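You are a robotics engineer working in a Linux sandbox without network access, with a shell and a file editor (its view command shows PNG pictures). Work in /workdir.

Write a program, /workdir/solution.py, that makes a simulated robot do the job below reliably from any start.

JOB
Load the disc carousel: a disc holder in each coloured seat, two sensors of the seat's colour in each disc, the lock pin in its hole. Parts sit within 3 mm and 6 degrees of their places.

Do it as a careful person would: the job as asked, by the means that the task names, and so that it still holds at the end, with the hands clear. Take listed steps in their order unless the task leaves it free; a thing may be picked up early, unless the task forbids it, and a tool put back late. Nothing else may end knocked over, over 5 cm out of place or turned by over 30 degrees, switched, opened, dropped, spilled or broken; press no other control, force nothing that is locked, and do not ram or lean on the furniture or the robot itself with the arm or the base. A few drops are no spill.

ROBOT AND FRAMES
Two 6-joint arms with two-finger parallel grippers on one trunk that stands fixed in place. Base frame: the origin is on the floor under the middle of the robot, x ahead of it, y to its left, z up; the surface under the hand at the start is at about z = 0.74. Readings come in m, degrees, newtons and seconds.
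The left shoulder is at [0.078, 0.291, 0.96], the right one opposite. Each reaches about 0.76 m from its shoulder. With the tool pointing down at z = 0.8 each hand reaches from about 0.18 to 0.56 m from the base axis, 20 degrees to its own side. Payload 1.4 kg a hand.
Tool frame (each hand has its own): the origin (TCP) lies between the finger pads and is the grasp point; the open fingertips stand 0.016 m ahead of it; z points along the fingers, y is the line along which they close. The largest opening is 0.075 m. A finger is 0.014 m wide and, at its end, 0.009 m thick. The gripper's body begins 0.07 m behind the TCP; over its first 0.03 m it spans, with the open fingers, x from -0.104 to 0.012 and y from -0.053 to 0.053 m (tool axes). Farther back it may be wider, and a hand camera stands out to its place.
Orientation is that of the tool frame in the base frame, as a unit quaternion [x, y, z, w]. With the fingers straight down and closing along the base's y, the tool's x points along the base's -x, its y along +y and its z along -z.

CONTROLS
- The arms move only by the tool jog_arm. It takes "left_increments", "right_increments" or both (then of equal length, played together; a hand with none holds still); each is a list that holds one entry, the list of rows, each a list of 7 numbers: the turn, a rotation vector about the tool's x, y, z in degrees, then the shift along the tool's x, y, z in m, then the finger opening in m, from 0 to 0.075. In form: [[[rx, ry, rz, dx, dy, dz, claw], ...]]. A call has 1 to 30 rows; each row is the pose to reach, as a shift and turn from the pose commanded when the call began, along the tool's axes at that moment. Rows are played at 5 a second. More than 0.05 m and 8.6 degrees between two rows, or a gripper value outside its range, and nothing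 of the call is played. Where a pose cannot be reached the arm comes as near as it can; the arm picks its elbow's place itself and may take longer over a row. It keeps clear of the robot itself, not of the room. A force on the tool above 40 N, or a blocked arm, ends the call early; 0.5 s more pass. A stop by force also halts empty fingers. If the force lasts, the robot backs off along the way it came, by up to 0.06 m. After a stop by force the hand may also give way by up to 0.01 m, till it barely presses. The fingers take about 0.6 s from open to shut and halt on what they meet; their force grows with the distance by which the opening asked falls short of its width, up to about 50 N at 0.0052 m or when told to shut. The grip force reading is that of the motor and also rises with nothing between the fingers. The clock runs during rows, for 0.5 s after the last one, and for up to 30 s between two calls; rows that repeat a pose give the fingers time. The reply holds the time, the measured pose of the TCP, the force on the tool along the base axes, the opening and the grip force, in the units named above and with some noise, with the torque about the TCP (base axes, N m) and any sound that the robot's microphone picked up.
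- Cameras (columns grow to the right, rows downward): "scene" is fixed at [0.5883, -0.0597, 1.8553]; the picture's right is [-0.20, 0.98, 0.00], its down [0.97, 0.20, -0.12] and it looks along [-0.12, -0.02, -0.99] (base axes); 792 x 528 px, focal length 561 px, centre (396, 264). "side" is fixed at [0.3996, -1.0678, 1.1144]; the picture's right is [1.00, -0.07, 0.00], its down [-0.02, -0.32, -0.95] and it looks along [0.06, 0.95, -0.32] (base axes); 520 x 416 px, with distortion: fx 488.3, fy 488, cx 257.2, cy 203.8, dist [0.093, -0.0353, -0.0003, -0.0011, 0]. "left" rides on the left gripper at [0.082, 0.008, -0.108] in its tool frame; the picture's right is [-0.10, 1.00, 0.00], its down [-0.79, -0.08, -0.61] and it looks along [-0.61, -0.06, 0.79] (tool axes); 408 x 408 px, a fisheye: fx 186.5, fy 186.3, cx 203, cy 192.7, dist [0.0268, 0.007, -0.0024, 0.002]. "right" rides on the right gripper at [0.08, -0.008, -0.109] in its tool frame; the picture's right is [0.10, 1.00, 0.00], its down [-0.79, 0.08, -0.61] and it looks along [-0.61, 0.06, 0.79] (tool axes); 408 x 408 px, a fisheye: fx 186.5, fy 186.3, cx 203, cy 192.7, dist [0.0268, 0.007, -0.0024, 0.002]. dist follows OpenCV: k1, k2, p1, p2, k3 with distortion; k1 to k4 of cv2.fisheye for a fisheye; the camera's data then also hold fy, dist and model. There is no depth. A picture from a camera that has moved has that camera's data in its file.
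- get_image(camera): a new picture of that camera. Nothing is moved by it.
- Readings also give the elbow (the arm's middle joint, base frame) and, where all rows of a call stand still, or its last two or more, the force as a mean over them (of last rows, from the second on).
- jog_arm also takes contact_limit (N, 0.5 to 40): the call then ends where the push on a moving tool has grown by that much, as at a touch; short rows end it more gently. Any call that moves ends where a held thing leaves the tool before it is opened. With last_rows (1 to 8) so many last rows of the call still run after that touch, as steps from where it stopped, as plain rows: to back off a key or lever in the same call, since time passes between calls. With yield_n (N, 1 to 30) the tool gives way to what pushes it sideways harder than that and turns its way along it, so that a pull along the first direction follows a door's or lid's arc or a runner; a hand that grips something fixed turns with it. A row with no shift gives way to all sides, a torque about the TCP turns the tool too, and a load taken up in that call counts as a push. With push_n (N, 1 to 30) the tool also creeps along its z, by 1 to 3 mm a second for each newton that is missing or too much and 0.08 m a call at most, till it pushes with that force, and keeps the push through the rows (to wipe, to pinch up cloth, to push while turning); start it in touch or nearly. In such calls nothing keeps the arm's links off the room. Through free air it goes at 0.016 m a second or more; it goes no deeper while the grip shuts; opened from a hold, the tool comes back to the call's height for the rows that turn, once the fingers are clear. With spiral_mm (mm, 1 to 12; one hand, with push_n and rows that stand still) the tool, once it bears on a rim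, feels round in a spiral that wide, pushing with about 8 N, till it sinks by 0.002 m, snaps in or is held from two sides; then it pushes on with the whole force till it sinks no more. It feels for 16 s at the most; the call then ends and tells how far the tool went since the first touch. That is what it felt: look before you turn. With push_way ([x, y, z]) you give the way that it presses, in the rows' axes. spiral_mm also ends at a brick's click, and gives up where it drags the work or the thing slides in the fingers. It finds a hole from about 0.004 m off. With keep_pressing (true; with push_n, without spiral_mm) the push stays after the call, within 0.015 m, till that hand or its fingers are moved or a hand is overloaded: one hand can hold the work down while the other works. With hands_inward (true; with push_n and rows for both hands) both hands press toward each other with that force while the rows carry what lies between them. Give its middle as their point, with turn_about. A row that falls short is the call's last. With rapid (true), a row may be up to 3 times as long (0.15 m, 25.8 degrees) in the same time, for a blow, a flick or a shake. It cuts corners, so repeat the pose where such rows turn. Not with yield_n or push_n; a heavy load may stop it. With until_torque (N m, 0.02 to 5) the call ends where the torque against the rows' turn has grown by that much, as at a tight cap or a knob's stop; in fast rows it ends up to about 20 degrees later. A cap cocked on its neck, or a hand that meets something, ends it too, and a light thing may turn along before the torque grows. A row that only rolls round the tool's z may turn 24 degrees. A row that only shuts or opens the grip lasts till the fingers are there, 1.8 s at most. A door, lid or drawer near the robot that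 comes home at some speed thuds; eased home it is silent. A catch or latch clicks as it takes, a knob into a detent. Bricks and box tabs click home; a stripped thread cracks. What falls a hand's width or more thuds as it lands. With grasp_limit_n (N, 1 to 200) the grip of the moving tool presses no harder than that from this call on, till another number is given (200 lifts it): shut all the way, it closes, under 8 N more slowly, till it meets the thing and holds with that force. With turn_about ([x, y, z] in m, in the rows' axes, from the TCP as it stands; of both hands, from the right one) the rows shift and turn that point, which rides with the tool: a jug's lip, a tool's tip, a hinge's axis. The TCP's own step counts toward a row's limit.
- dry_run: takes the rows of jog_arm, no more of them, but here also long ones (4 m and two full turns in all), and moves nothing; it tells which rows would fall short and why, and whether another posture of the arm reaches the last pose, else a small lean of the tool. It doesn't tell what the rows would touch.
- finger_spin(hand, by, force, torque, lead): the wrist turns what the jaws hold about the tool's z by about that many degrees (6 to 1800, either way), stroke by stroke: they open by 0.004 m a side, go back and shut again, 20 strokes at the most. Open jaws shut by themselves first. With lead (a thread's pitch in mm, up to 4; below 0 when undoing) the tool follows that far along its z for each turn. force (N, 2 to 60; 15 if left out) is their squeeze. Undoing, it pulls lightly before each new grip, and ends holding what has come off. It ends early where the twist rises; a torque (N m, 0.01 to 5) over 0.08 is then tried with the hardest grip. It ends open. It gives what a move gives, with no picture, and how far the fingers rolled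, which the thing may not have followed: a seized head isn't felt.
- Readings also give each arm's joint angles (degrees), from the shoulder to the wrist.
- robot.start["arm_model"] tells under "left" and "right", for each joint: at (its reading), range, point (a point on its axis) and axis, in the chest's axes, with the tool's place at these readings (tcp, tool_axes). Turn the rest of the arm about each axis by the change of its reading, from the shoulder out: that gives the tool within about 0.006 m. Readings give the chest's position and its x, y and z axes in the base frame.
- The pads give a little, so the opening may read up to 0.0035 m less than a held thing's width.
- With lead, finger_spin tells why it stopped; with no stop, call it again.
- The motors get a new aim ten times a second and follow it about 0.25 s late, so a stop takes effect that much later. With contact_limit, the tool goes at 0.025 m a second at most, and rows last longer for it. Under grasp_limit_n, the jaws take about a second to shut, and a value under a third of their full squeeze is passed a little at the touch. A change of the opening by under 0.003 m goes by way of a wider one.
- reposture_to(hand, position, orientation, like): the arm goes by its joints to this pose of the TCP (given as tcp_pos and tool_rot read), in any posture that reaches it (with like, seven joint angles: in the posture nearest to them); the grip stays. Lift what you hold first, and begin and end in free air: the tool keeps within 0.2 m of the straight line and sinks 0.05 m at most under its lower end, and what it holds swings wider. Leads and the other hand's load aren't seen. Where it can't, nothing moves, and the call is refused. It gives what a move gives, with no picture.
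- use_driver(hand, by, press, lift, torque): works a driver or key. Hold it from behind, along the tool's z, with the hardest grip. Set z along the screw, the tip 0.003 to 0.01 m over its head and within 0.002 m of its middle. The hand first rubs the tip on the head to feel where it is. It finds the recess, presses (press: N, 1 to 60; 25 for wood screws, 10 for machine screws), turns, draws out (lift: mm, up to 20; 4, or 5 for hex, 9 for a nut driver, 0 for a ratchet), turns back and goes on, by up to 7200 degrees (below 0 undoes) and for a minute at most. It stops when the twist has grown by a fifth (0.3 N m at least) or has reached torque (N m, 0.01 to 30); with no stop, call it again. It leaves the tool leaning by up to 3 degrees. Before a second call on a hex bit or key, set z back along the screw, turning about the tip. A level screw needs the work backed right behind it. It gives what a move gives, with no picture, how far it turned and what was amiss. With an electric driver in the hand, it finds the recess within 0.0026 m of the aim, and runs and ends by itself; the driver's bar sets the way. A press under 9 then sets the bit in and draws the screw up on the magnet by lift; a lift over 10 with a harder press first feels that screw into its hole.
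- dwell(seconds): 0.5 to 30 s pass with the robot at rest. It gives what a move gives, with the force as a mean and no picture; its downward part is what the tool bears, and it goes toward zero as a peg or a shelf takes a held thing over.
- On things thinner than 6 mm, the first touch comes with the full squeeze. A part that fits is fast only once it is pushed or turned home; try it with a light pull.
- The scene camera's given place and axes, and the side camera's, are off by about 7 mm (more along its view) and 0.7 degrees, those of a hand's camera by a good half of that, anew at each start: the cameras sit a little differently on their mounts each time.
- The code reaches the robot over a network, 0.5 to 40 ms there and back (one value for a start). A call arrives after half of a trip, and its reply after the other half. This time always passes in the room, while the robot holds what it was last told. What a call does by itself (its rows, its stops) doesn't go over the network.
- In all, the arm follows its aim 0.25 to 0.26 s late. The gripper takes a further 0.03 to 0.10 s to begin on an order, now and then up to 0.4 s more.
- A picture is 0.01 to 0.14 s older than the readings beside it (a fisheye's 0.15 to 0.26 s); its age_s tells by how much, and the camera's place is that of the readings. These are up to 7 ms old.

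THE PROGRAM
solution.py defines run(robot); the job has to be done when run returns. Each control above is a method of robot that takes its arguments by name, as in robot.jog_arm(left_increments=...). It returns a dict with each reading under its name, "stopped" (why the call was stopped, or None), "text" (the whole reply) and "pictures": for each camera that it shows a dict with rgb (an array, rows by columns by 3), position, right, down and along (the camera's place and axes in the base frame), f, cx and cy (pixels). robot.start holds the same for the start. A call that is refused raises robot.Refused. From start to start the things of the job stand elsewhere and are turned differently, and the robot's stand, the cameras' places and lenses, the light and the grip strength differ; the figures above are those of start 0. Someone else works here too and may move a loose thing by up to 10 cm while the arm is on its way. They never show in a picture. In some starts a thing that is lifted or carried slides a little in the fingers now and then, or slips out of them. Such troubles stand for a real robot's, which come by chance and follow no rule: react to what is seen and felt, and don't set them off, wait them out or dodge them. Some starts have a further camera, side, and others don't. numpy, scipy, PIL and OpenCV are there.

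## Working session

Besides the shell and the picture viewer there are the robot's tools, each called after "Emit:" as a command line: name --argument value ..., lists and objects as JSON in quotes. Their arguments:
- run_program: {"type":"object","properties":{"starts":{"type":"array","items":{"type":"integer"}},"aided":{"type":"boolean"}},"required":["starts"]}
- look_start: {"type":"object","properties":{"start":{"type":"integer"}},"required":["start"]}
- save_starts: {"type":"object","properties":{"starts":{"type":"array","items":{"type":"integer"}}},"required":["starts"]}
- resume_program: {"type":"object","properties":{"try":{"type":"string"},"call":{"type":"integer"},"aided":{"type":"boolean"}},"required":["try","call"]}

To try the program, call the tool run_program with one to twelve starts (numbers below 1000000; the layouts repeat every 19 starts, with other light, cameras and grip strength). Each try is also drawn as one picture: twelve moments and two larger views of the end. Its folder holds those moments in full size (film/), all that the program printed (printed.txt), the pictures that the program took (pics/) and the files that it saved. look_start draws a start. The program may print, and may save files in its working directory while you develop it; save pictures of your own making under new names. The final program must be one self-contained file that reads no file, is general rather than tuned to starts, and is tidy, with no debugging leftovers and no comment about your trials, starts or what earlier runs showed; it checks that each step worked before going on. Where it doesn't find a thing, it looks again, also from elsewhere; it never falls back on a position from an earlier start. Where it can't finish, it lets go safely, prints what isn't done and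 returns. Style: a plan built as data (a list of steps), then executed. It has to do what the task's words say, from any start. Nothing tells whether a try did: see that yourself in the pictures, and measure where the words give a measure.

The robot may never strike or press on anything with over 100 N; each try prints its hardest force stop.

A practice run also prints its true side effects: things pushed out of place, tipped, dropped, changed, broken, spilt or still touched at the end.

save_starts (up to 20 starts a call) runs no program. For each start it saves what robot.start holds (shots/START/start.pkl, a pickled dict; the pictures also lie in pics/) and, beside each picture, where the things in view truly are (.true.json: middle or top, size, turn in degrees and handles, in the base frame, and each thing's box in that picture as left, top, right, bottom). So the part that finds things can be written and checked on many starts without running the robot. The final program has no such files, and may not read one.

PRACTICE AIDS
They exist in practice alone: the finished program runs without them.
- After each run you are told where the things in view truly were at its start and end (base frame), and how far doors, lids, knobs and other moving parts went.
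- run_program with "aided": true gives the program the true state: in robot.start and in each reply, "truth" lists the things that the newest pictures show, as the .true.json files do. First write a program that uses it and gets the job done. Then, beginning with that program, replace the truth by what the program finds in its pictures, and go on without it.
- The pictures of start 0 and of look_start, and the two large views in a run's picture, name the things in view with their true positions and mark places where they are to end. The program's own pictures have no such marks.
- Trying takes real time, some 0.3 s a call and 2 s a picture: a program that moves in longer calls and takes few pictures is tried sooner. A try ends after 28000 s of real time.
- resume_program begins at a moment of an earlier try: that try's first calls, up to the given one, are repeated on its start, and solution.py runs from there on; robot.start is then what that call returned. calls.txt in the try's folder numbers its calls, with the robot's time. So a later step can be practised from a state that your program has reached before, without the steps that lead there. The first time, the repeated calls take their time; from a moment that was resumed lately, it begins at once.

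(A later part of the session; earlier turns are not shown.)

Emit:
run_program --starts '[15,16,17,18,29,12,23,24]' --aided true

```text
start 15: the program ran to its end; ended at 1143 s after 846 calls; force stops 0; side effects: none; picture: runs/023_start15/film.png
truly, at the start (base frame, m): disc holder middle [0.311, 0.047, 0.75], turned 41.0 degrees; green-top sensor middle [0.248, -0.244, 0.758], turned 143.0 degrees; green-top sensor middle [0.492, -0.408, 0.758], turned -157.0 degrees; disc holder middle [0.569, 0.16, 0.75], turned -154.0 degrees; blue-top sensor middle [0.445, -0.253, 0.758], turned 175.0 degrees; blue-top sensor middle [0.536, -0.475, 0.758], turned 148.0 degrees; disc holder middle [0.429, 0.101, 0.75], turned 76.0 degrees; purple-top sensor middle [0.603, -0.356, 0.758], turned -174.0 degrees; purple-top sensor middle [0.457, -0.455, 0.758], turned -77.0 degrees; disc holder middle [0.396, 0.267, 0.75], turned 80.0 degrees; red-top sensor middle [0.226, -0.38, 0.758], turned -22.0 degrees; red-top sensor middle [0.318, -0.256, 0.758], turned -30.0 degrees; disc holder middle [0.53, -0.039, 0.75], turned -36.0 degrees; yellow-top sensor middle [0.52, -0.517, 0.758], turned -39.0 degrees; yellow-top sensor middle [0.231, -0.077, 0.758], turned 154.0 degrees; lock pin middle [0.501, -0.236, 0.763], turned 111.0 degrees
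truly, at the end (base frame, m): disc holder middle [0.47, -0.12, 0.796], turned 91.0 degrees; green-top sensor middle [0.295, -0.182, 0.815], turned -52.0 degrees; green-top sensor middle [0.316, -0.166, 0.815], turned -52.0 degrees; disc holder middle [0.307, -0.174, 0.796], turned -52.0 degrees; blue-top sensor middle [0.445, -0.25, 0.758], turned 174.0 degrees; blue-top sensor middle [0.404, -0.195, 0.815], turned -162.0 degrees; disc holder middle [0.308, -0.067, 0.796], turned -126.0 degrees; purple-top sensor middle [0.485, -0.119, 0.815], turned -89.0 degrees; purple-top sensor middle [0.459, -0.12, 0.815], turned 91.0 degrees; disc holder middle [0.409, -0.034, 0.796], turned 161.0 degrees; red-top sensor middle [0.405, -0.044, 0.815], turned 161.0 degrees; red-top sensor middle [0.414, -0.02, 0.815], turned 161.0 degrees; disc holder middle [0.407, -0.206, 0.796], turned 18.0 degrees; yellow-top sensor middle [0.317, -0.073, 0.815], turned 57.0 degrees; yellow-top sensor middle [0.296, -0.058, 0.815], turned 54.0 degrees; lock pin middle [0.264, -0.12, 0.785], turned -111.0 degrees
the hand doesn't get down to the part
the hand doesn't get down to the part
the hand doesn't get down to the part
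the hand doesn't get down to the part
the hand doesn't get down to the part
the hand doesn't get down to the part
the hand doesn't get down to the part
the hand doesn't get down to the part
the hand doesn't get down to the part
Not done: blue sensor in the outer slot
real 1384 in calls 1259 calls 847

start 16: the program ran to its end; ended at 1286 s after 1006 calls; force stops 0; side effects: none; picture: runs/023_start16/film.png
truly, at the start (base frame, m): disc holder middle [0.277, 0.177, 0.75], turned -124.0 degrees; green-top sensor middle [0.198, -0.27, 0.758], turned -135.0 degrees; green-top sensor middle [0.395, -0.432, 0.758], turned -178.0 degrees; disc holder middle [0.392, 0.162, 0.75], turned 51.0 degrees; blue-top sensor middle [0.588, -0.354, 0.758], turned -150.0 degrees; blue-top sensor middle [0.372, -0.269, 0.758], turned 150.0 degrees; disc holder middle [0.208, 0.011, 0.75], turned 42.0 degrees; purple-top sensor middle [0.441, -0.5, 0.758], turned -145.0 degrees; purple-top sensor middle [0.508, -0.555, 0.758], turned -104.0 degrees; disc holder middle [0.44, 0.056, 0.75], turned 1.0 degrees; red-top sensor middle [0.188, -0.511, 0.758], turned 97.0 degrees; red-top sensor middle [0.284, -0.341, 0.758], turned 37.0 degrees; disc holder middle [0.288, 0.312, 0.75], turned -3.0 degrees; yellow-top sensor middle [0.171, -0.384, 0.758], turned 64.0 degrees; yellow-top sensor middle [0.434, -0.292, 0.758], turned 13.0 degrees; lock pin middle [0.276, -0.604, 0.763], turned 55.0 degrees
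truly, at the end (base frame, m): disc holder middle [0.257, -0.067, 0.796], turned -125.0 degrees; green-top sensor middle [0.244, -0.182, 0.815], turned 126.0 degrees; green-top sensor middle [0.266, -0.168, 0.815], turned 126.0 degrees; disc holder middle [0.257, -0.174, 0.796], turned -55.0 degrees; blue-top sensor middle [0.588, -0.354, 0.758], turned -150.0 degrees; blue-top sensor middle [0.372, -0.269, 0.758], turned 150.0 degrees; disc holder middle [0.206, 0.012, 0.75], turned 40.0 degrees; purple-top sensor middle [0.409, -0.12, 0.815], turned -91.0 degrees; purple-top sensor middle [0.434, -0.121, 0.815], turned -90.0 degrees; disc holder middle [0.42, -0.12, 0.796], turned 90.0 degrees; red-top sensor middle [0.354, -0.045, 0.815], turned 163.0 degrees; red-top sensor middle [0.362, -0.02, 0.815], turned 163.0 degrees; disc holder middle [0.357, -0.034, 0.796], turned 163.0 degrees; yellow-top sensor middle [0.171, -0.384, 0.758], turned 64.0 degrees; yellow-top sensor middle [0.266, -0.073, 0.815], turned 56.0 degrees; lock pin middle [0.214, -0.12, 0.785], turned 54.0 degrees
the hand doesn't get down to the part
the part stands otherwise than planned
the hand doesn't get down to the part
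the hand doesn't get down to the part
the part stands otherwise than planned
the part stands otherwise than planned
the hand doesn't get down to the part
the hand doesn't get down to the part
the hand doesn't get down to the part
the part stands otherwise than planned
the hand doesn't get down to the part
the part stands otherwise than planned
the hand doesn't get down to the part
the part isn't where it was
the hand doesn't get down to the part
the hand doesn't get down to the part
the hand doesn't get down to the part
the hand doesn't get down to the part
the hand doesn't get down to the part
the hand doesn't get down to the part
the right arm was stopped: row 3 (row 3: joint 4 at its end (1 is at the shoulder); short by 0.012 m and 3.0 degrees)
the right arm was stopped: row 3 (row 3: joint 4 at its end (1 is at the shoulder); short by 0.012 m and 2.0 degrees)
the right arm was stopped: row 3 (row 3: joint 4 at its end (1 is at the shoulder); short by 0.013 m and 2.0 degrees)
the right arm was stopped: row 3 (row 3: joint 4 at its end (1 is at the shoulder); short by 0.009 m and 2.0 degrees)
the right arm was stopped: row 3 (row 3: joint 4 at its end (1 is at the shoulder); short by 0.008 m and 1.0 degrees)
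the right arm was stopped: row 3 (row 3: joint 4 at its end (1 is at the shoulder); short by 0.011 m and 2.0 degrees)
Not done: disc holder in the blue seat; blue sensor in the inner slot; blue sensor in the outer slot; yellow sensor in the outer slot
real 1490 in calls 1364 calls 1006

start 17: the program ran to its end; ended at 1083 s after 801 calls; force stops 0; side effects: none; picture: runs/023_start17/film.png
truly, at the start (base frame, m): disc holder middle [0.48, 0.286, 0.75], turned -26.0 degrees; green-top sensor middle [0.497, -0.217, 0.758], turned 159.0 degrees; green-top sensor middle [0.418, -0.64, 0.758], turned 163.0 degrees; disc holder middle [0.293, 0.066, 0.75], turned -69.0 degrees; blue-top sensor middle [0.478, -0.459, 0.758], turned -100.0 degrees; blue-top sensor middle [0.281, -0.238, 0.758], turned -119.0 degrees; disc holder middle [0.372, 0.344, 0.75], turned -129.0 degrees; purple-top sensor middle [0.371, -0.59, 0.758], turned 49.0 degrees; purple-top sensor middle [0.45, -0.514, 0.758], turned -152.0 degrees; disc holder middle [0.348, 0.162, 0.75], turned -29.0 degrees; red-top sensor middle [0.224, 0.052, 0.758], turned -114.0 degrees; red-top sensor middle [0.237, -0.272, 0.758], turned 163.0 degrees; disc holder middle [0.462, 0.155, 0.75], turned 170.0 degrees; yellow-top sensor middle [0.235, -0.443, 0.758], turned -62.0 degrees; yellow-top sensor middle [0.427, -0.26, 0.758], turned 156.0 degrees; lock pin middle [0.563, -0.266, 0.763], turned -27.0 degrees
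truly, at the end (base frame, m): disc holder middle [0.407, -0.033, 0.796], turned 162.0 degrees; green-top sensor middle [0.295, -0.182, 0.815], turned -53.0 degrees; green-top sensor middle [0.316, -0.166, 0.815], turned 127.0 degrees; disc holder middle [0.47, -0.12, 0.796], turned 90.0 degrees; blue-top sensor middle [0.404, -0.195, 0.815], turned 17.0 degrees; blue-top sensor middle [0.412, -0.219, 0.815], turned -161.0 degrees; disc holder middle [0.407, -0.206, 0.796], turned 17.0 degrees; purple-top sensor middle [0.485, -0.12, 0.815], turned 89.0 degrees; purple-top sensor middle [0.459, -0.12, 0.815], turned -90.0 degrees; disc holder middle [0.307, -0.173, 0.796], turned -53.0 degrees; red-top sensor middle [0.403, -0.044, 0.815], turned 164.0 degrees; red-top sensor middle [0.412, -0.019, 0.815], turned 162.0 degrees; disc holder middle [0.307, -0.068, 0.796], turned -125.0 degrees; yellow-top sensor middle [0.316, -0.074, 0.815], turned 56.0 degrees; yellow-top sensor middle [0.295, -0.059, 0.815], turned -126.0 degrees; lock pin middle [0.264, -0.119, 0.785], turned 31.0 degrees
the part isn't where it was
the hand doesn't get down to the part
the hand doesn't get down to the part
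the part doesn't go in
The carousel is loaded and locked.
real 1353 in calls 1247 calls 802

start 18: the program ran to its end; ended at 956 s after 686 calls; force stops 0; side effects: none; picture: runs/023_start18/film.png
truly, at the start (base frame, m): disc holder middle [0.308, 0.08, 0.75], turned -113.0 degrees; green-top sensor middle [0.217, -0.375, 0.758], turned 10.0 degrees; green-top sensor middle [0.468, -0.481, 0.758], turned -57.0 degrees; disc holder middle [0.428, 0.069, 0.75], turned -135.0 degrees; blue-top sensor middle [0.522, -0.475, 0.758], turned 51.0 degrees; blue-top sensor middle [0.443, -0.27, 0.758], turned -22.0 degrees; disc holder middle [0.216, 0.03, 0.75], turned 177.0 degrees; purple-top sensor middle [0.328, -0.271, 0.758], turned -131.0 degrees; purple-top sensor middle [0.516, -0.404, 0.758], turned -164.0 degrees; disc holder middle [0.348, 0.255, 0.75], turned 77.0 degrees; red-top sensor middle [0.282, -0.263, 0.758], turned -116.0 degrees; red-top sensor middle [0.223, -0.495, 0.758], turned 8.0 degrees; disc holder middle [0.238, 0.19, 0.75], turned 17.0 degrees; yellow-top sensor middle [0.388, -0.649, 0.758], turned -43.0 degrees; yellow-top sensor middle [0.206, -0.235, 0.758], turned -151.0 degrees; lock pin middle [0.528, -0.238, 0.763], turned -117.0 degrees
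truly, at the end (base frame, m): disc holder middle [0.469, -0.12, 0.796], turned 89.0 degrees; green-top sensor middle [0.295, -0.183, 0.815], turned 126.0 degrees; green-top sensor middle [0.316, -0.168, 0.815], turned 127.0 degrees; disc holder middle [0.307, -0.174, 0.796], turned -53.0 degrees; blue-top sensor middle [0.522, -0.475, 0.758], turned 51.0 degrees; blue-top sensor middle [0.443, -0.27, 0.758], turned -22.0 degrees; disc holder middle [0.408, -0.206, 0.796], turned 18.0 degrees; purple-top sensor middle [0.485, -0.12, 0.815], turned -92.0 degrees; purple-top sensor middle [0.458, -0.12, 0.815], turned -94.0 degrees; disc holder middle [0.408, -0.035, 0.796], turned 161.0 degrees; red-top sensor middle [0.412, -0.021, 0.815], turned -19.0 degrees; red-top sensor middle [0.404, -0.046, 0.815], turned -20.0 degrees; disc holder middle [0.307, -0.066, 0.796], turned -126.0 degrees; yellow-top sensor middle [0.295, -0.057, 0.815], turned 53.0 degrees; yellow-top sensor middle [0.316, -0.072, 0.815], turned 54.0 degrees; lock pin middle [0.264, -0.12, 0.785], turned 124.0 degrees
the part isn't where it was
the part doesn't sit in its place
the part stands otherwise than planned
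the hand doesn't get down to the part
the hand doesn't get down to the part
Not done: disc holder in the blue seat; blue sensor in the inner slot; blue sensor in the outer slot
real 1128 in calls 1020 calls 687

start 29: the program ran to its end; ended at 904 s after 646 calls; force stops 0; side effects: none; picture: runs/023_start29/film.png
truly, at the start (base frame, m): disc holder middle [0.352, 0.193, 0.75], turned 72.0 degrees; green-top sensor middle [0.464, -0.377, 0.758], turned 111.0 degrees; green-top sensor middle [0.273, -0.208, 0.758], turned 161.0 degrees; disc holder middle [0.583, 0.167, 0.75], turned -142.0 degrees; blue-top sensor middle [0.524, 0.044, 0.758], turned -71.0 degrees; blue-top sensor middle [0.329, -0.563, 0.758], turned 139.0 degrees; disc holder middle [0.565, -0.112, 0.75], turned 1.0 degrees; purple-top sensor middle [0.229, -0.274, 0.758], turned -150.0 degrees; purple-top sensor middle [0.437, -0.432, 0.758], turned 106.0 degrees; disc holder middle [0.346, 0.305, 0.75], turned -31.0 degrees; red-top sensor middle [0.222, -0.422, 0.758], turned 4.0 degrees; red-top sensor middle [0.561, -0.179, 0.758], turned -159.0 degrees; disc holder middle [0.444, 0.136, 0.75], turned -94.0 degrees; yellow-top sensor middle [0.267, -0.17, 0.758], turned -9.0 degrees; yellow-top sensor middle [0.367, -0.515, 0.758], turned -55.0 degrees; lock pin middle [0.55, -0.279, 0.763], turned 175.0 degrees
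truly, at the end (base frame, m): disc holder middle [0.408, 0.016, 0.796], turned 162.0 degrees; green-top sensor middle [0.316, -0.118, 0.815], turned -54.0 degrees; green-top sensor middle [0.295, -0.132, 0.815], turned 127.0 degrees; disc holder middle [0.407, -0.156, 0.796], turned 19.0 degrees; blue-top sensor middle [0.413, -0.17, 0.815], turned -160.0 degrees; blue-top sensor middle [0.403, -0.145, 0.815], turned -161.0 degrees; disc holder middle [0.469, -0.07, 0.796], turned 91.0 degrees; purple-top sensor middle [0.485, -0.069, 0.815], turned 91.0 degrees; purple-top sensor middle [0.458, -0.07, 0.815], turned -91.0 degrees; disc holder middle [0.307, -0.124, 0.796], turned -54.0 degrees; red-top sensor middle [0.404, 0.005, 0.815], turned -17.0 degrees; red-top sensor middle [0.413, 0.03, 0.815], turned 162.0 degrees; disc holder middle [0.307, -0.016, 0.796], turned -126.0 degrees; yellow-top sensor middle [0.295, -0.007, 0.815], turned 54.0 degrees; yellow-top sensor middle [0.317, -0.022, 0.815], turned 56.0 degrees; lock pin middle [0.264, -0.07, 0.785], turned 174.0 degrees
The carousel is loaded and locked.
real 1081 in calls 987 calls 647

start 12: the program ran to its end; ended at 1032 s after 748 calls; force stops 0; side effects: none; picture: runs/023_start12/film.png
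truly, at the start (base frame, m): disc holder middle [0.37, 0.165, 0.75], turned 27.0 degrees; green-top sensor middle [0.566, -0.393, 0.758], turned -25.0 degrees; green-top sensor middle [0.342, -0.348, 0.758], turned -90.0 degrees; disc holder middle [0.432, 0.288, 0.75], turned -117.0 degrees; blue-top sensor middle [0.604, -0.341, 0.758], turned -171.0 degrees; blue-top sensor middle [0.363, -0.464, 0.758], turned -138.0 degrees; disc holder middle [0.516, 0.185, 0.75], turned 74.0 degrees; purple-top sensor middle [0.633, -0.064, 0.758], turned -130.0 degrees; purple-top sensor middle [0.322, -0.275, 0.758], turned 25.0 degrees; disc holder middle [0.621, 0.323, 0.75], turned 159.0 degrees; red-top sensor middle [0.313, 0.02, 0.758], turned 171.0 degrees; red-top sensor middle [0.501, -0.186, 0.758], turned 47.0 degrees; disc holder middle [0.61, 0.111, 0.75], turned -88.0 degrees; yellow-top sensor middle [0.653, -0.251, 0.758], turned -122.0 degrees; yellow-top sensor middle [0.339, -0.156, 0.758], turned 61.0 degrees; lock pin middle [0.488, -0.474, 0.763], turned 96.0 degrees
truly, at the end (base frame, m): disc holder middle [0.571, -0.02, 0.796], turned 89.0 degrees; green-top sensor middle [0.394, -0.081, 0.815], turned -54.0 degrees; green-top sensor middle [0.415, -0.066, 0.815], turned 126.0 degrees; disc holder middle [0.507, 0.066, 0.796], turned 161.0 degrees; blue-top sensor middle [0.512, -0.12, 0.815], turned -162.0 degrees; blue-top sensor middle [0.503, -0.096, 0.815], turned -163.0 degrees; disc holder middle [0.406, 0.033, 0.796], turned -126.0 degrees; purple-top sensor middle [0.586, -0.02, 0.815], turned -90.0 degrees; purple-top sensor middle [0.56, -0.02, 0.815], turned 91.0 degrees; disc holder middle [0.406, -0.073, 0.796], turned -54.0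 degrees; red-top sensor middle [0.503, 0.056, 0.815], turned 161.0 degrees; red-top sensor middle [0.512, 0.08, 0.815], turned -19.0 degrees; disc holder middle [0.507, -0.106, 0.796], turned 18.0 degrees; yellow-top sensor middle [0.394, 0.042, 0.815], turned -127.0 degrees; yellow-top sensor middle [0.415, 0.027, 0.815], turned 54.0 degrees; lock pin middle [0.364, -0.02, 0.785], turned 126.0 degrees
the hand doesn't get down to the part
The carousel is loaded and locked.
real 1233 in calls 1134 calls 749

start 23: the program ran to its end; ended at 915 s after 667 calls; force stops 0; side effects: none; picture: runs/023_start23/film.png
truly, at the start (base frame, m): disc holder middle [0.535, -0.109, 0.75], turned 72.0 degrees; green-top sensor middle [0.257, -0.601, 0.758], turned -77.0 degrees; green-top sensor middle [0.46, -0.454, 0.758], turned -81.0 degrees; disc holder middle [0.49, 0.143, 0.75], turned 91.0 degrees; blue-top sensor middle [0.253, -0.283, 0.758], turned -77.0 degrees; blue-top sensor middle [0.444, -0.51, 0.758], turned 53.0 degrees; disc holder middle [0.255, 0.26, 0.75], turned -27.0 degrees; purple-top sensor middle [0.442, -0.596, 0.758], turned 71.0 degrees; purple-top sensor middle [0.476, -0.301, 0.758], turned -152.0 degrees; disc holder middle [0.4, 0.093, 0.75], turned -66.0 degrees; red-top sensor middle [0.537, -0.373, 0.758], turned 53.0 degrees; red-top sensor middle [0.512, -0.477, 0.758], turned -64.0 degrees; disc holder middle [0.53, 0.039, 0.75], turned -127.0 degrees; yellow-top sensor middle [0.209, -0.457, 0.758], turned -125.0 degrees; yellow-top sensor middle [0.216, -0.158, 0.758], turned -79.0 degrees; lock pin middle [0.536, -0.27, 0.763], turned -166.0 degrees
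truly, at the end (base frame, m): disc holder middle [0.407, -0.255, 0.796], turned 18.0 degrees; green-top sensor middle [0.315, -0.216, 0.815], turned 126.0 degrees; green-top sensor middle [0.294, -0.23, 0.815], turned -54.0 degrees; disc holder middle [0.407, -0.084, 0.796], turned 162.0 degrees; blue-top sensor middle [0.412, -0.269, 0.815], turned 18.0 degrees; blue-top sensor middle [0.404, -0.245, 0.815], turned -163.0 degrees; disc holder middle [0.306, -0.117, 0.796], turned -126.0 degrees; purple-top sensor middle [0.458, -0.169, 0.815], turned -90.0 degrees; purple-top sensor middle [0.485, -0.17, 0.815], turned 90.0 degrees; disc holder middle [0.47, -0.17, 0.796], turned 90.0 degrees; red-top sensor middle [0.404, -0.094, 0.815], turned -18.0 degrees; red-top sensor middle [0.412, -0.069, 0.815], turned -18.0 degrees; disc holder middle [0.306, -0.222, 0.796], turned -54.0 degrees; yellow-top sensor middle [0.209, -0.457, 0.758], turned -125.0 degrees; yellow-top sensor middle [0.315, -0.123, 0.815], turned 55.0 degrees; lock pin middle [0.264, -0.17, 0.785], turned 44.0 degrees
the hand doesn't get down to the part
Not done: yellow sensor in the outer slot
real 1095 in calls 992 calls 668

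start 24: the program ran to its end; ended at 924 s after 675 calls; force stops 0; side effects: none; picture: runs/023_start24/film.png
truly, at the start (base frame, m): disc holder middle [0.585, 0.099, 0.75], turned -106.0 degrees; green-top sensor middle [0.333, -0.241, 0.758], turned -55.0 degrees; green-top sensor middle [0.497, -0.494, 0.758], turned -42.0 degrees; disc holder middle [0.569, 0.192, 0.75], turned -56.0 degrees; blue-top sensor middle [0.324, -0.592, 0.758], turned 56.0 degrees; blue-top sensor middle [0.269, -0.354, 0.758], turned -83.0 degrees; disc holder middle [0.263, -0.113, 0.75], turned 112.0 degrees; purple-top sensor middle [0.607, -0.456, 0.758], turned -131.0 degrees; purple-top sensor middle [0.438, -0.589, 0.758], turned 95.0 degrees; disc holder middle [0.443, 0.271, 0.75], turned -83.0 degrees; red-top sensor middle [0.309, -0.006, 0.758], turned -147.0 degrees; red-top sensor middle [0.56, -0.531, 0.758], turned -139.0 degrees; disc holder middle [0.394, 0.037, 0.75], turned 86.0 degrees; yellow-top sensor middle [0.617, -0.103, 0.758], turned 9.0 degrees; yellow-top sensor middle [0.586, -0.273, 0.758], turned -71.0 degrees; lock pin middle [0.576, -0.328, 0.763], turned -22.0 degrees
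truly, at the end (base frame, m): disc holder middle [0.357, -0.173, 0.796], turned -54.0 degrees; green-top sensor middle [0.346, -0.181, 0.815], turned 126.0 degrees; green-top sensor middle [0.366, -0.167, 0.815], turned 125.0 degrees; disc holder middle [0.357, -0.066, 0.796], turned -126.0 degrees; blue-top sensor middle [0.454, -0.194, 0.815], turned -163.0 degrees; blue-top sensor middle [0.462, -0.22, 0.815], turned 18.0 degrees; disc holder middle [0.457, -0.206, 0.796], turned 17.0 degrees; purple-top sensor middle [0.535, -0.12, 0.815], turned -90.0 degrees; purple-top sensor middle [0.509, -0.119, 0.815], turned 90.0 degrees; disc holder middle [0.457, -0.034, 0.796], turned 162.0 degrees; red-top sensor middle [0.454, -0.044, 0.815], turned 163.0 degrees; red-top sensor middle [0.462, -0.02, 0.815], turned -18.0 degrees; disc holder middle [0.52, -0.12, 0.796], turned 90.0 degrees; yellow-top sensor middle [0.345, -0.057, 0.815], turned 54.0 degrees; yellow-top sensor middle [0.367, -0.072, 0.815], turned -125.0 degrees; lock pin middle [0.314, -0.12, 0.785], turned -9.0 degrees
The carousel is loaded and locked.
real 1096 in calls 1008 calls 676
```

```bash
cd /workdir; ls; wc src/*.py; cat src/p1_shapes.py
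```

```text
dev
pics
runs
shots
solution.py
src
start0
tmp
  290  1534 11710 src/p1_shapes.py
  465  2937 23538 src/p2_vision.py
  408  2673 22611 src/p3_arm.py
  180  1370 10268 src/p4_plan.py
  485  2854 23383 src/p5_job.py
 1828 11368 91510 total
"""Load the disc carousel: five disc holders, two sensors in each, then the lock pin.

All work is done in the carousel's frame: origin on the table under its axle, x towards
the purple seat, z up. Lengths are in metres. The motors' readings are some degrees off,
so each arm is calibrated on the coloured seats, and every grasp and every insertion is
aimed with the hand's camera.
"""
import re
from collections import Counter, namedtuple
from dataclasses import dataclass

import cv2
import numpy as np
from scipy import ndimage
from scipy.spatial.transform import Rotation

MM = 0.001
DEG = np.pi / 180
X, Y, Z = np.eye(3)


class Trouble(Exception):
    """A step did not work."""


# ---------------------------------------------------------------- poses

def turn(axis, angle):
    """Rotation matrices about one unit axis."""
    x, y, z = axis
    cross = np.array([[0, -z, y], [z, 0, -x], [-y, x, 0]])
    angle = np.asarray(angle, float)[..., None, None]
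    return np.eye(3) + np.sin(angle) * cross + (1 - np.cos(angle)) * (cross @ cross)


def pose(rotation=np.eye(3), position=(0, 0, 0)):
    position = np.asarray(position, float)
    frames = np.zeros(np.broadcast_shapes(rotation.shape[:-2], position.shape[:-1]) + (4, 4))
    frames[..., :3, :3], frames[..., :3, 3], frames[..., 3, 3] = rotation, position, 1
    return frames


def inverse(frame):
    return np.linalg.inv(frame)


def moved(frame, points):
    """The points of a frame, in its parent frame."""
    return points @ np.swapaxes(frame[..., :3, :3], -1, -2) + frame[..., None, :3, 3]


def lifted(frame, height):
    return pose(position=height * Z) @ frame


def standing(x, y, z=0.0, yaw=0.0):
    return pose(turn(Z, yaw), (x, y, z))


def yaw_of(frame):
    return np.arctan2(frame[1, 0], frame[0, 0])


def levelled(frame, like):
    """A frame with the height and the attitude of another one."""
    return pose(turn(Z, yaw_of(frame @ inverse(like))) @ like[:3, :3], (*frame[:2, 3], like[2, 3]))


def nudge(steps):
    """The frames of (shift, rotation vector) six-vectors."""
    steps = np.asarray(steps, float)
    rotation = Rotation.from_rotvec(steps[..., 3:].reshape(-1, 3)).as_matrix()
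    return pose(rotation.reshape(steps.shape[:-1] + (3, 3)), steps[..., :3])


def steps_of(frames):
    """The inverse of nudge."""
    vectors = Rotation.from_matrix(frames[..., :3, :3].reshape(-1, 3, 3)).as_rotvec()
    return np.concatenate([frames[..., :3, 3], vectors.reshape(frames.shape[:-2] + (3,))], -1)


def pointing(heading, tilt):
    """Tool axes with the fingers down, tilted towards a heading; they close across it."""
    return turn(Z, heading) @ turn(Y, -np.asarray(tilt)) @ np.diag([-1.0, 1.0, -1.0])


def unit(vectors):
    return vectors / (np.linalg.norm(vectors, axis=-1, keepdims=True) + 1e-12)


# ---------------------------------------------------------------- shapes

class Section:
    """A convex cross-section: a box with round corners, cut off at x = flat (all in mm)."""

    def __init__(self, half_x, half_y, corner=0.0, flat=np.inf):
        self.half, self.corner, self.flat = np.array([half_x, half_y]) * MM, corner * MM, flat * MM
        angles = (np.arange(144) + 0.5) * 2.5 * DEG
        points = 1.5 * self.half * np.c_[np.cos(angles), np.sin(angles)]
        for _ in range(2):
            slopes = [self.gap(points + step) - self.gap(points - step) for step in np.eye(2) * 1e-5]
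            self.normals = unit(np.stack(slopes, -1))
            for _ in range(30):
                points = points * (1 - self.gap(points) / self.half.max() / 1.5)[:, None]
        self.points = points

    def gap(self, points):
        """The distance of points from the section; below zero inside it."""
        beyond = np.abs(points[..., :2]) - self.half + self.corner
        u, v = beyond[..., 0], beyond[..., 1]
        box = np.hypot(np.maximum(u, 0), np.maximum(v, 0)) + np.minimum(np.maximum(u, v), 0)
        return np.maximum(box - self.corner, points[..., 0] - self.flat)

    def prism(self, low, high):
        return np.vstack([np.c_[self.points[::4], np.full(36, z)] for z in (low, high)])


def circle(radius, flat=np.inf):
    return Section(radius, radius, radius, flat)


TABLE_HEIGHT = 0.74
PLATE, PLATE_BOTTOM, PLATE_TOP = circle(136.5), 34 * MM, 46 * MM
RING, RING_TOP = circle(37.3), 52 * MM
SEAT, SEAT_DEPTH = circle(29.65, flat=26.35), RING_TOP - PLATE_TOP
SEATS = {colour: standing(0, 0, PLATE_TOP, 72 * DEG * index) @ standing(92 * MM, 0)
         for index, colour in enumerate(("purple", "red", "yellow", "green", "blue"))}
DISC, DISC_HEIGHT = circle(29, flat=25.3), 20 * MM
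MARK, MARK_PLACE = Section(1.63, 11.1), standing(24.07 * MM, 0, 20.3 * MM)
SLOT, SLOT_DEPTH = Section(6.25, 14.75, 4.75), 9 * MM
SLOTS = {"inner": standing(-13 * MM, 0, DISC_HEIGHT - SLOT_DEPTH),
         "outer": standing(13 * MM, 0, DISC_HEIGHT - SLOT_DEPTH)}
LOCK_RING, LOCK_HOLE, LOCK_DEPTH = circle(12.1), circle(8), 24 * MM
LOCK = standing(-116 * MM, 0, PLATE_TOP - LOCK_DEPTH)

# A kind of part: its bulk, the piece of it that is told by colour, and where it is gripped.
Kind = namedtuple("Kind", "name bulk height head head_low head_top grip_height")
DISC_KIND = Kind("disc holder", DISC, DISC_HEIGHT, DISC, 1.5 * MM, DISC_HEIGHT, 16 * MM)
SENSOR_KIND = Kind("sensor", Section(5.5, 14, 3), 36 * MM, Section(5.3, 12.55, 3.5), 21.3 * MM, 36.7 * MM, 26 * MM)
PIN_KIND = Kind("lock pin", circle(11.5), 46 * MM, circle(11.1), 24 * MM, 43.5 * MM, 37 * MM)
FALLEN = circle(23)


def head_of(kind):
    return (kind.head_low + kind.head_top) / 2 * Z


def resting(kind, upright):
    """The frame of a part that stands at the origin, or lies there with its head towards x."""
    return np.eye(4) if upright else pose(turn(Y, 90 * DEG), (-kind.height / 2, 0, kind.bulk.half[0]))


# The parts by colour: kind, number, paint, and hue and saturation against the table's colour.
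Sort = namedtuple("Sort", "kind count paint hue saturation")
SORTS = {"black": Sort(DISC_KIND, 5, None, None, None),
         "green": Sort(SENSOR_KIND, 2, (55, 150, 75), 125, 0.55),
         "blue": Sort(SENSOR_KIND, 2, (55, 105, 205), -138, 0.55),
         "purple": Sort(SENSOR_KIND, 2, (150, 70, 180), -59, 0.40),
         "red": Sort(SENSOR_KIND, 2, (210, 55, 55), 3, 0.95),
         "yellow": Sort(SENSOR_KIND, 2, (235, 180, 45), 36, 0.80),
         "orange": Sort(PIN_KIND, 1, (230, 80, 35), 11, 1.2)}


def similar(colour, other):
    """Whether two colours may be taken for each other."""
    return "black" in (colour, other) or abs(SORTS[colour].hue - SORTS[other].hue) < 20


# Upright prisms that the hands keep clear of: the carousel with its foot, racks and bin.
Obstacle = namedtuple("Obstacle", "section frame top")
STATION = [Obstacle(PLATE, standing(0, 0), PLATE_TOP),
           *[Obstacle(RING, seat, RING_TOP) for seat in SEATS.values()],
           Obstacle(Section(136, 80), standing(0, 0), 12 * MM),
           Obstacle(Section(20, 111), standing(-3 * MM, -292 * MM), 13 * MM),
           Obstacle(Section(20, 111), standing(-95 * MM, -292 * MM), 13 * MM),
           Obstacle(Section(24, 24), standing(91 * MM, -235 * MM), 31 * MM),
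           Obstacle(Section(120, 95), standing(395 * MM, 390 * MM), 130 * MM)]
# The robot's own shoulder plate, in the base frame, with the room that the robot keeps round it.
TRUNK = Obstacle(Section(160, 390), standing(10 * MM, 0), 0.885)


def least_gaps(points, obstacles):
    """The least distance of each set of points from some obstacles, up to 2 cm."""
    least, low, high = np.full(len(points), 0.02), points.min(1), points.max(1)
    for section, frame, top in obstacles:
        beyond = np.maximum(low - frame[:3, 3], frame[:3, 3] - high)[:, :2].max(1)
        near = (beyond < np.linalg.norm(section.half) + 0.02) & (low[:, 2] < top + 0.02)
        if near.any():
            aside, above = section.gap(moved(inverse(frame), points[near])), points[near, :, 2] - top
            gaps = np.where((aside > 0) & (above > 0), np.hypot(aside, above), np.maximum(aside, above))
            least[near] = np.minimum(least[near], gaps.min(1))
    return least


# A finger's sections along the tool's z: z, near edge, far edge, thickness.
FINGER = MM * np.array([[17, 6.1, -6.2, 2.4], [8, 6.5, -14.2, 3.7], [0, 6.4, -20.3, 5.1],
                        [-10, 6.4, -26.5, 7.0], [-20, 7.1, -32.8, 10.3], [-32, 6.9, -40.7, 15.4],
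                        [-44, 7.3, -49.9, 20.1], [-50, 12, -90, 23], [-70, 12, -90, 23]])
# The room that a finger needs: the wedge between its tip and its root.
WEDGE = MM * np.array([[17, 6.1, -6.2, 2.4], [-57, 8, -98, 23]])
PAD = 10 * MM * Z
WIDEST = 75 * MM


def finger_at(shape, heights):
    return [np.interp(-heights, -shape[:, 0], column) for column in shape[:, 1:].T]


def finger_points(shape, opening, heights, across):
    """Points of both fingers, by finger and height."""
    near, far, thickness = finger_at(shape, heights)
    x = near[:, None] + (far - near)[:, None] * np.linspace(0, 1, across)
    faces = [np.stack(np.broadcast_arrays(x, y, heights[:, None]), -1)
             for y in (opening / 2, opening / 2 + thickness[:, None])]
    finger = np.concatenate(faces, 1)
    return np.stack([finger, finger * (1, -1, 1)])


def finger_gaps(tools, opening, obstacles):
    """For each of some tool frames: about how far the fingers stay from the obstacles' top edges."""
    rims = np.vstack([moved(frame, np.c_[section.points[::2], np.full(72, top - frame[2, 3])])
                      for section, frame, top in obstacles])
    near = (rims > tools[:, :3, 3].min(0) - 0.12) & (rims < tools[:, :3, 3].max(0) + 0.12)
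    x, y, z = np.moveaxis(moved(inverse(tools), rims[near.all(1)]), -1, 0)
    y, (near, far, thickness) = np.abs(y) - opening / 2, finger_at(WEDGE, z)
    return np.max([x - near, 0.63 * (far - x), -y, y - thickness, z - WEDGE[0, 0]], 0).min(1, initial=0.02)


def box_points(low, high, counts):
    axes = [np.linspace(*span) for span in zip(low, high, counts)]
    return MM * np.stack(np.meshgrid(*axes), -1).reshape(-1, 3)


BODY = box_points((-104, -53, -70), (12, 53, -100), (7, 7, 2))
CAMERA_BOX = box_points((-13, -13, -26), (13, 13, 1), (3, 3, 2))


def hand_points(opening, mount):
    fingers = finger_points(WEDGE, opening, MM * np.array([17, 12, 6, 0, -7, -15, -24, -34, -45, -57]), 2)
    return np.vstack([fingers.reshape(-1, 3), BODY, moved(mount, CAMERA_BOX)])


@dataclass(eq=False)
class Part:
    colour: str
    frame: np.ndarray
    error: float = np.inf
    match: float = 0.0
    view: object = None
    failures: tuple = ()

    @property
    def kind(self):
        return SORTS[self.colour].kind

    @property
    def upright(self):
        return bool(self.frame[2, 2] > 0.7)

    @property
    def on_table(self):
        return self.solid[:, 2].min() < 3 * MM

    @property
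    def solid(self):
        return moved(self.frame, self.kind.bulk.prism(0, self.kind.height))

    @property
    def obstacle(self):
        if self.upright:
            return Obstacle(self.kind.bulk, self.frame, self.solid[:, 2].max())
        return Obstacle(FALLEN, pose(position=self.solid.mean(0)), self.solid[:, 2].max())

    @property
    def head(self):
        return moved(self.frame, head_of(self.kind)[None])[0]

    @property
    def merit(self):
        return self.match ** 2 / self.error

    def distance(self, other):
        return np.linalg.norm((self.head - other.head)[:2])

    def may_be(self, other):
        """Whether this sighting may be of a part that is known already."""
        doubt = 2 * self.error * (self.colour == other.colour)
        return self.distance(other) < self.kind.bulk.half.min() + other.kind.bulk.half.min() + doubt
```

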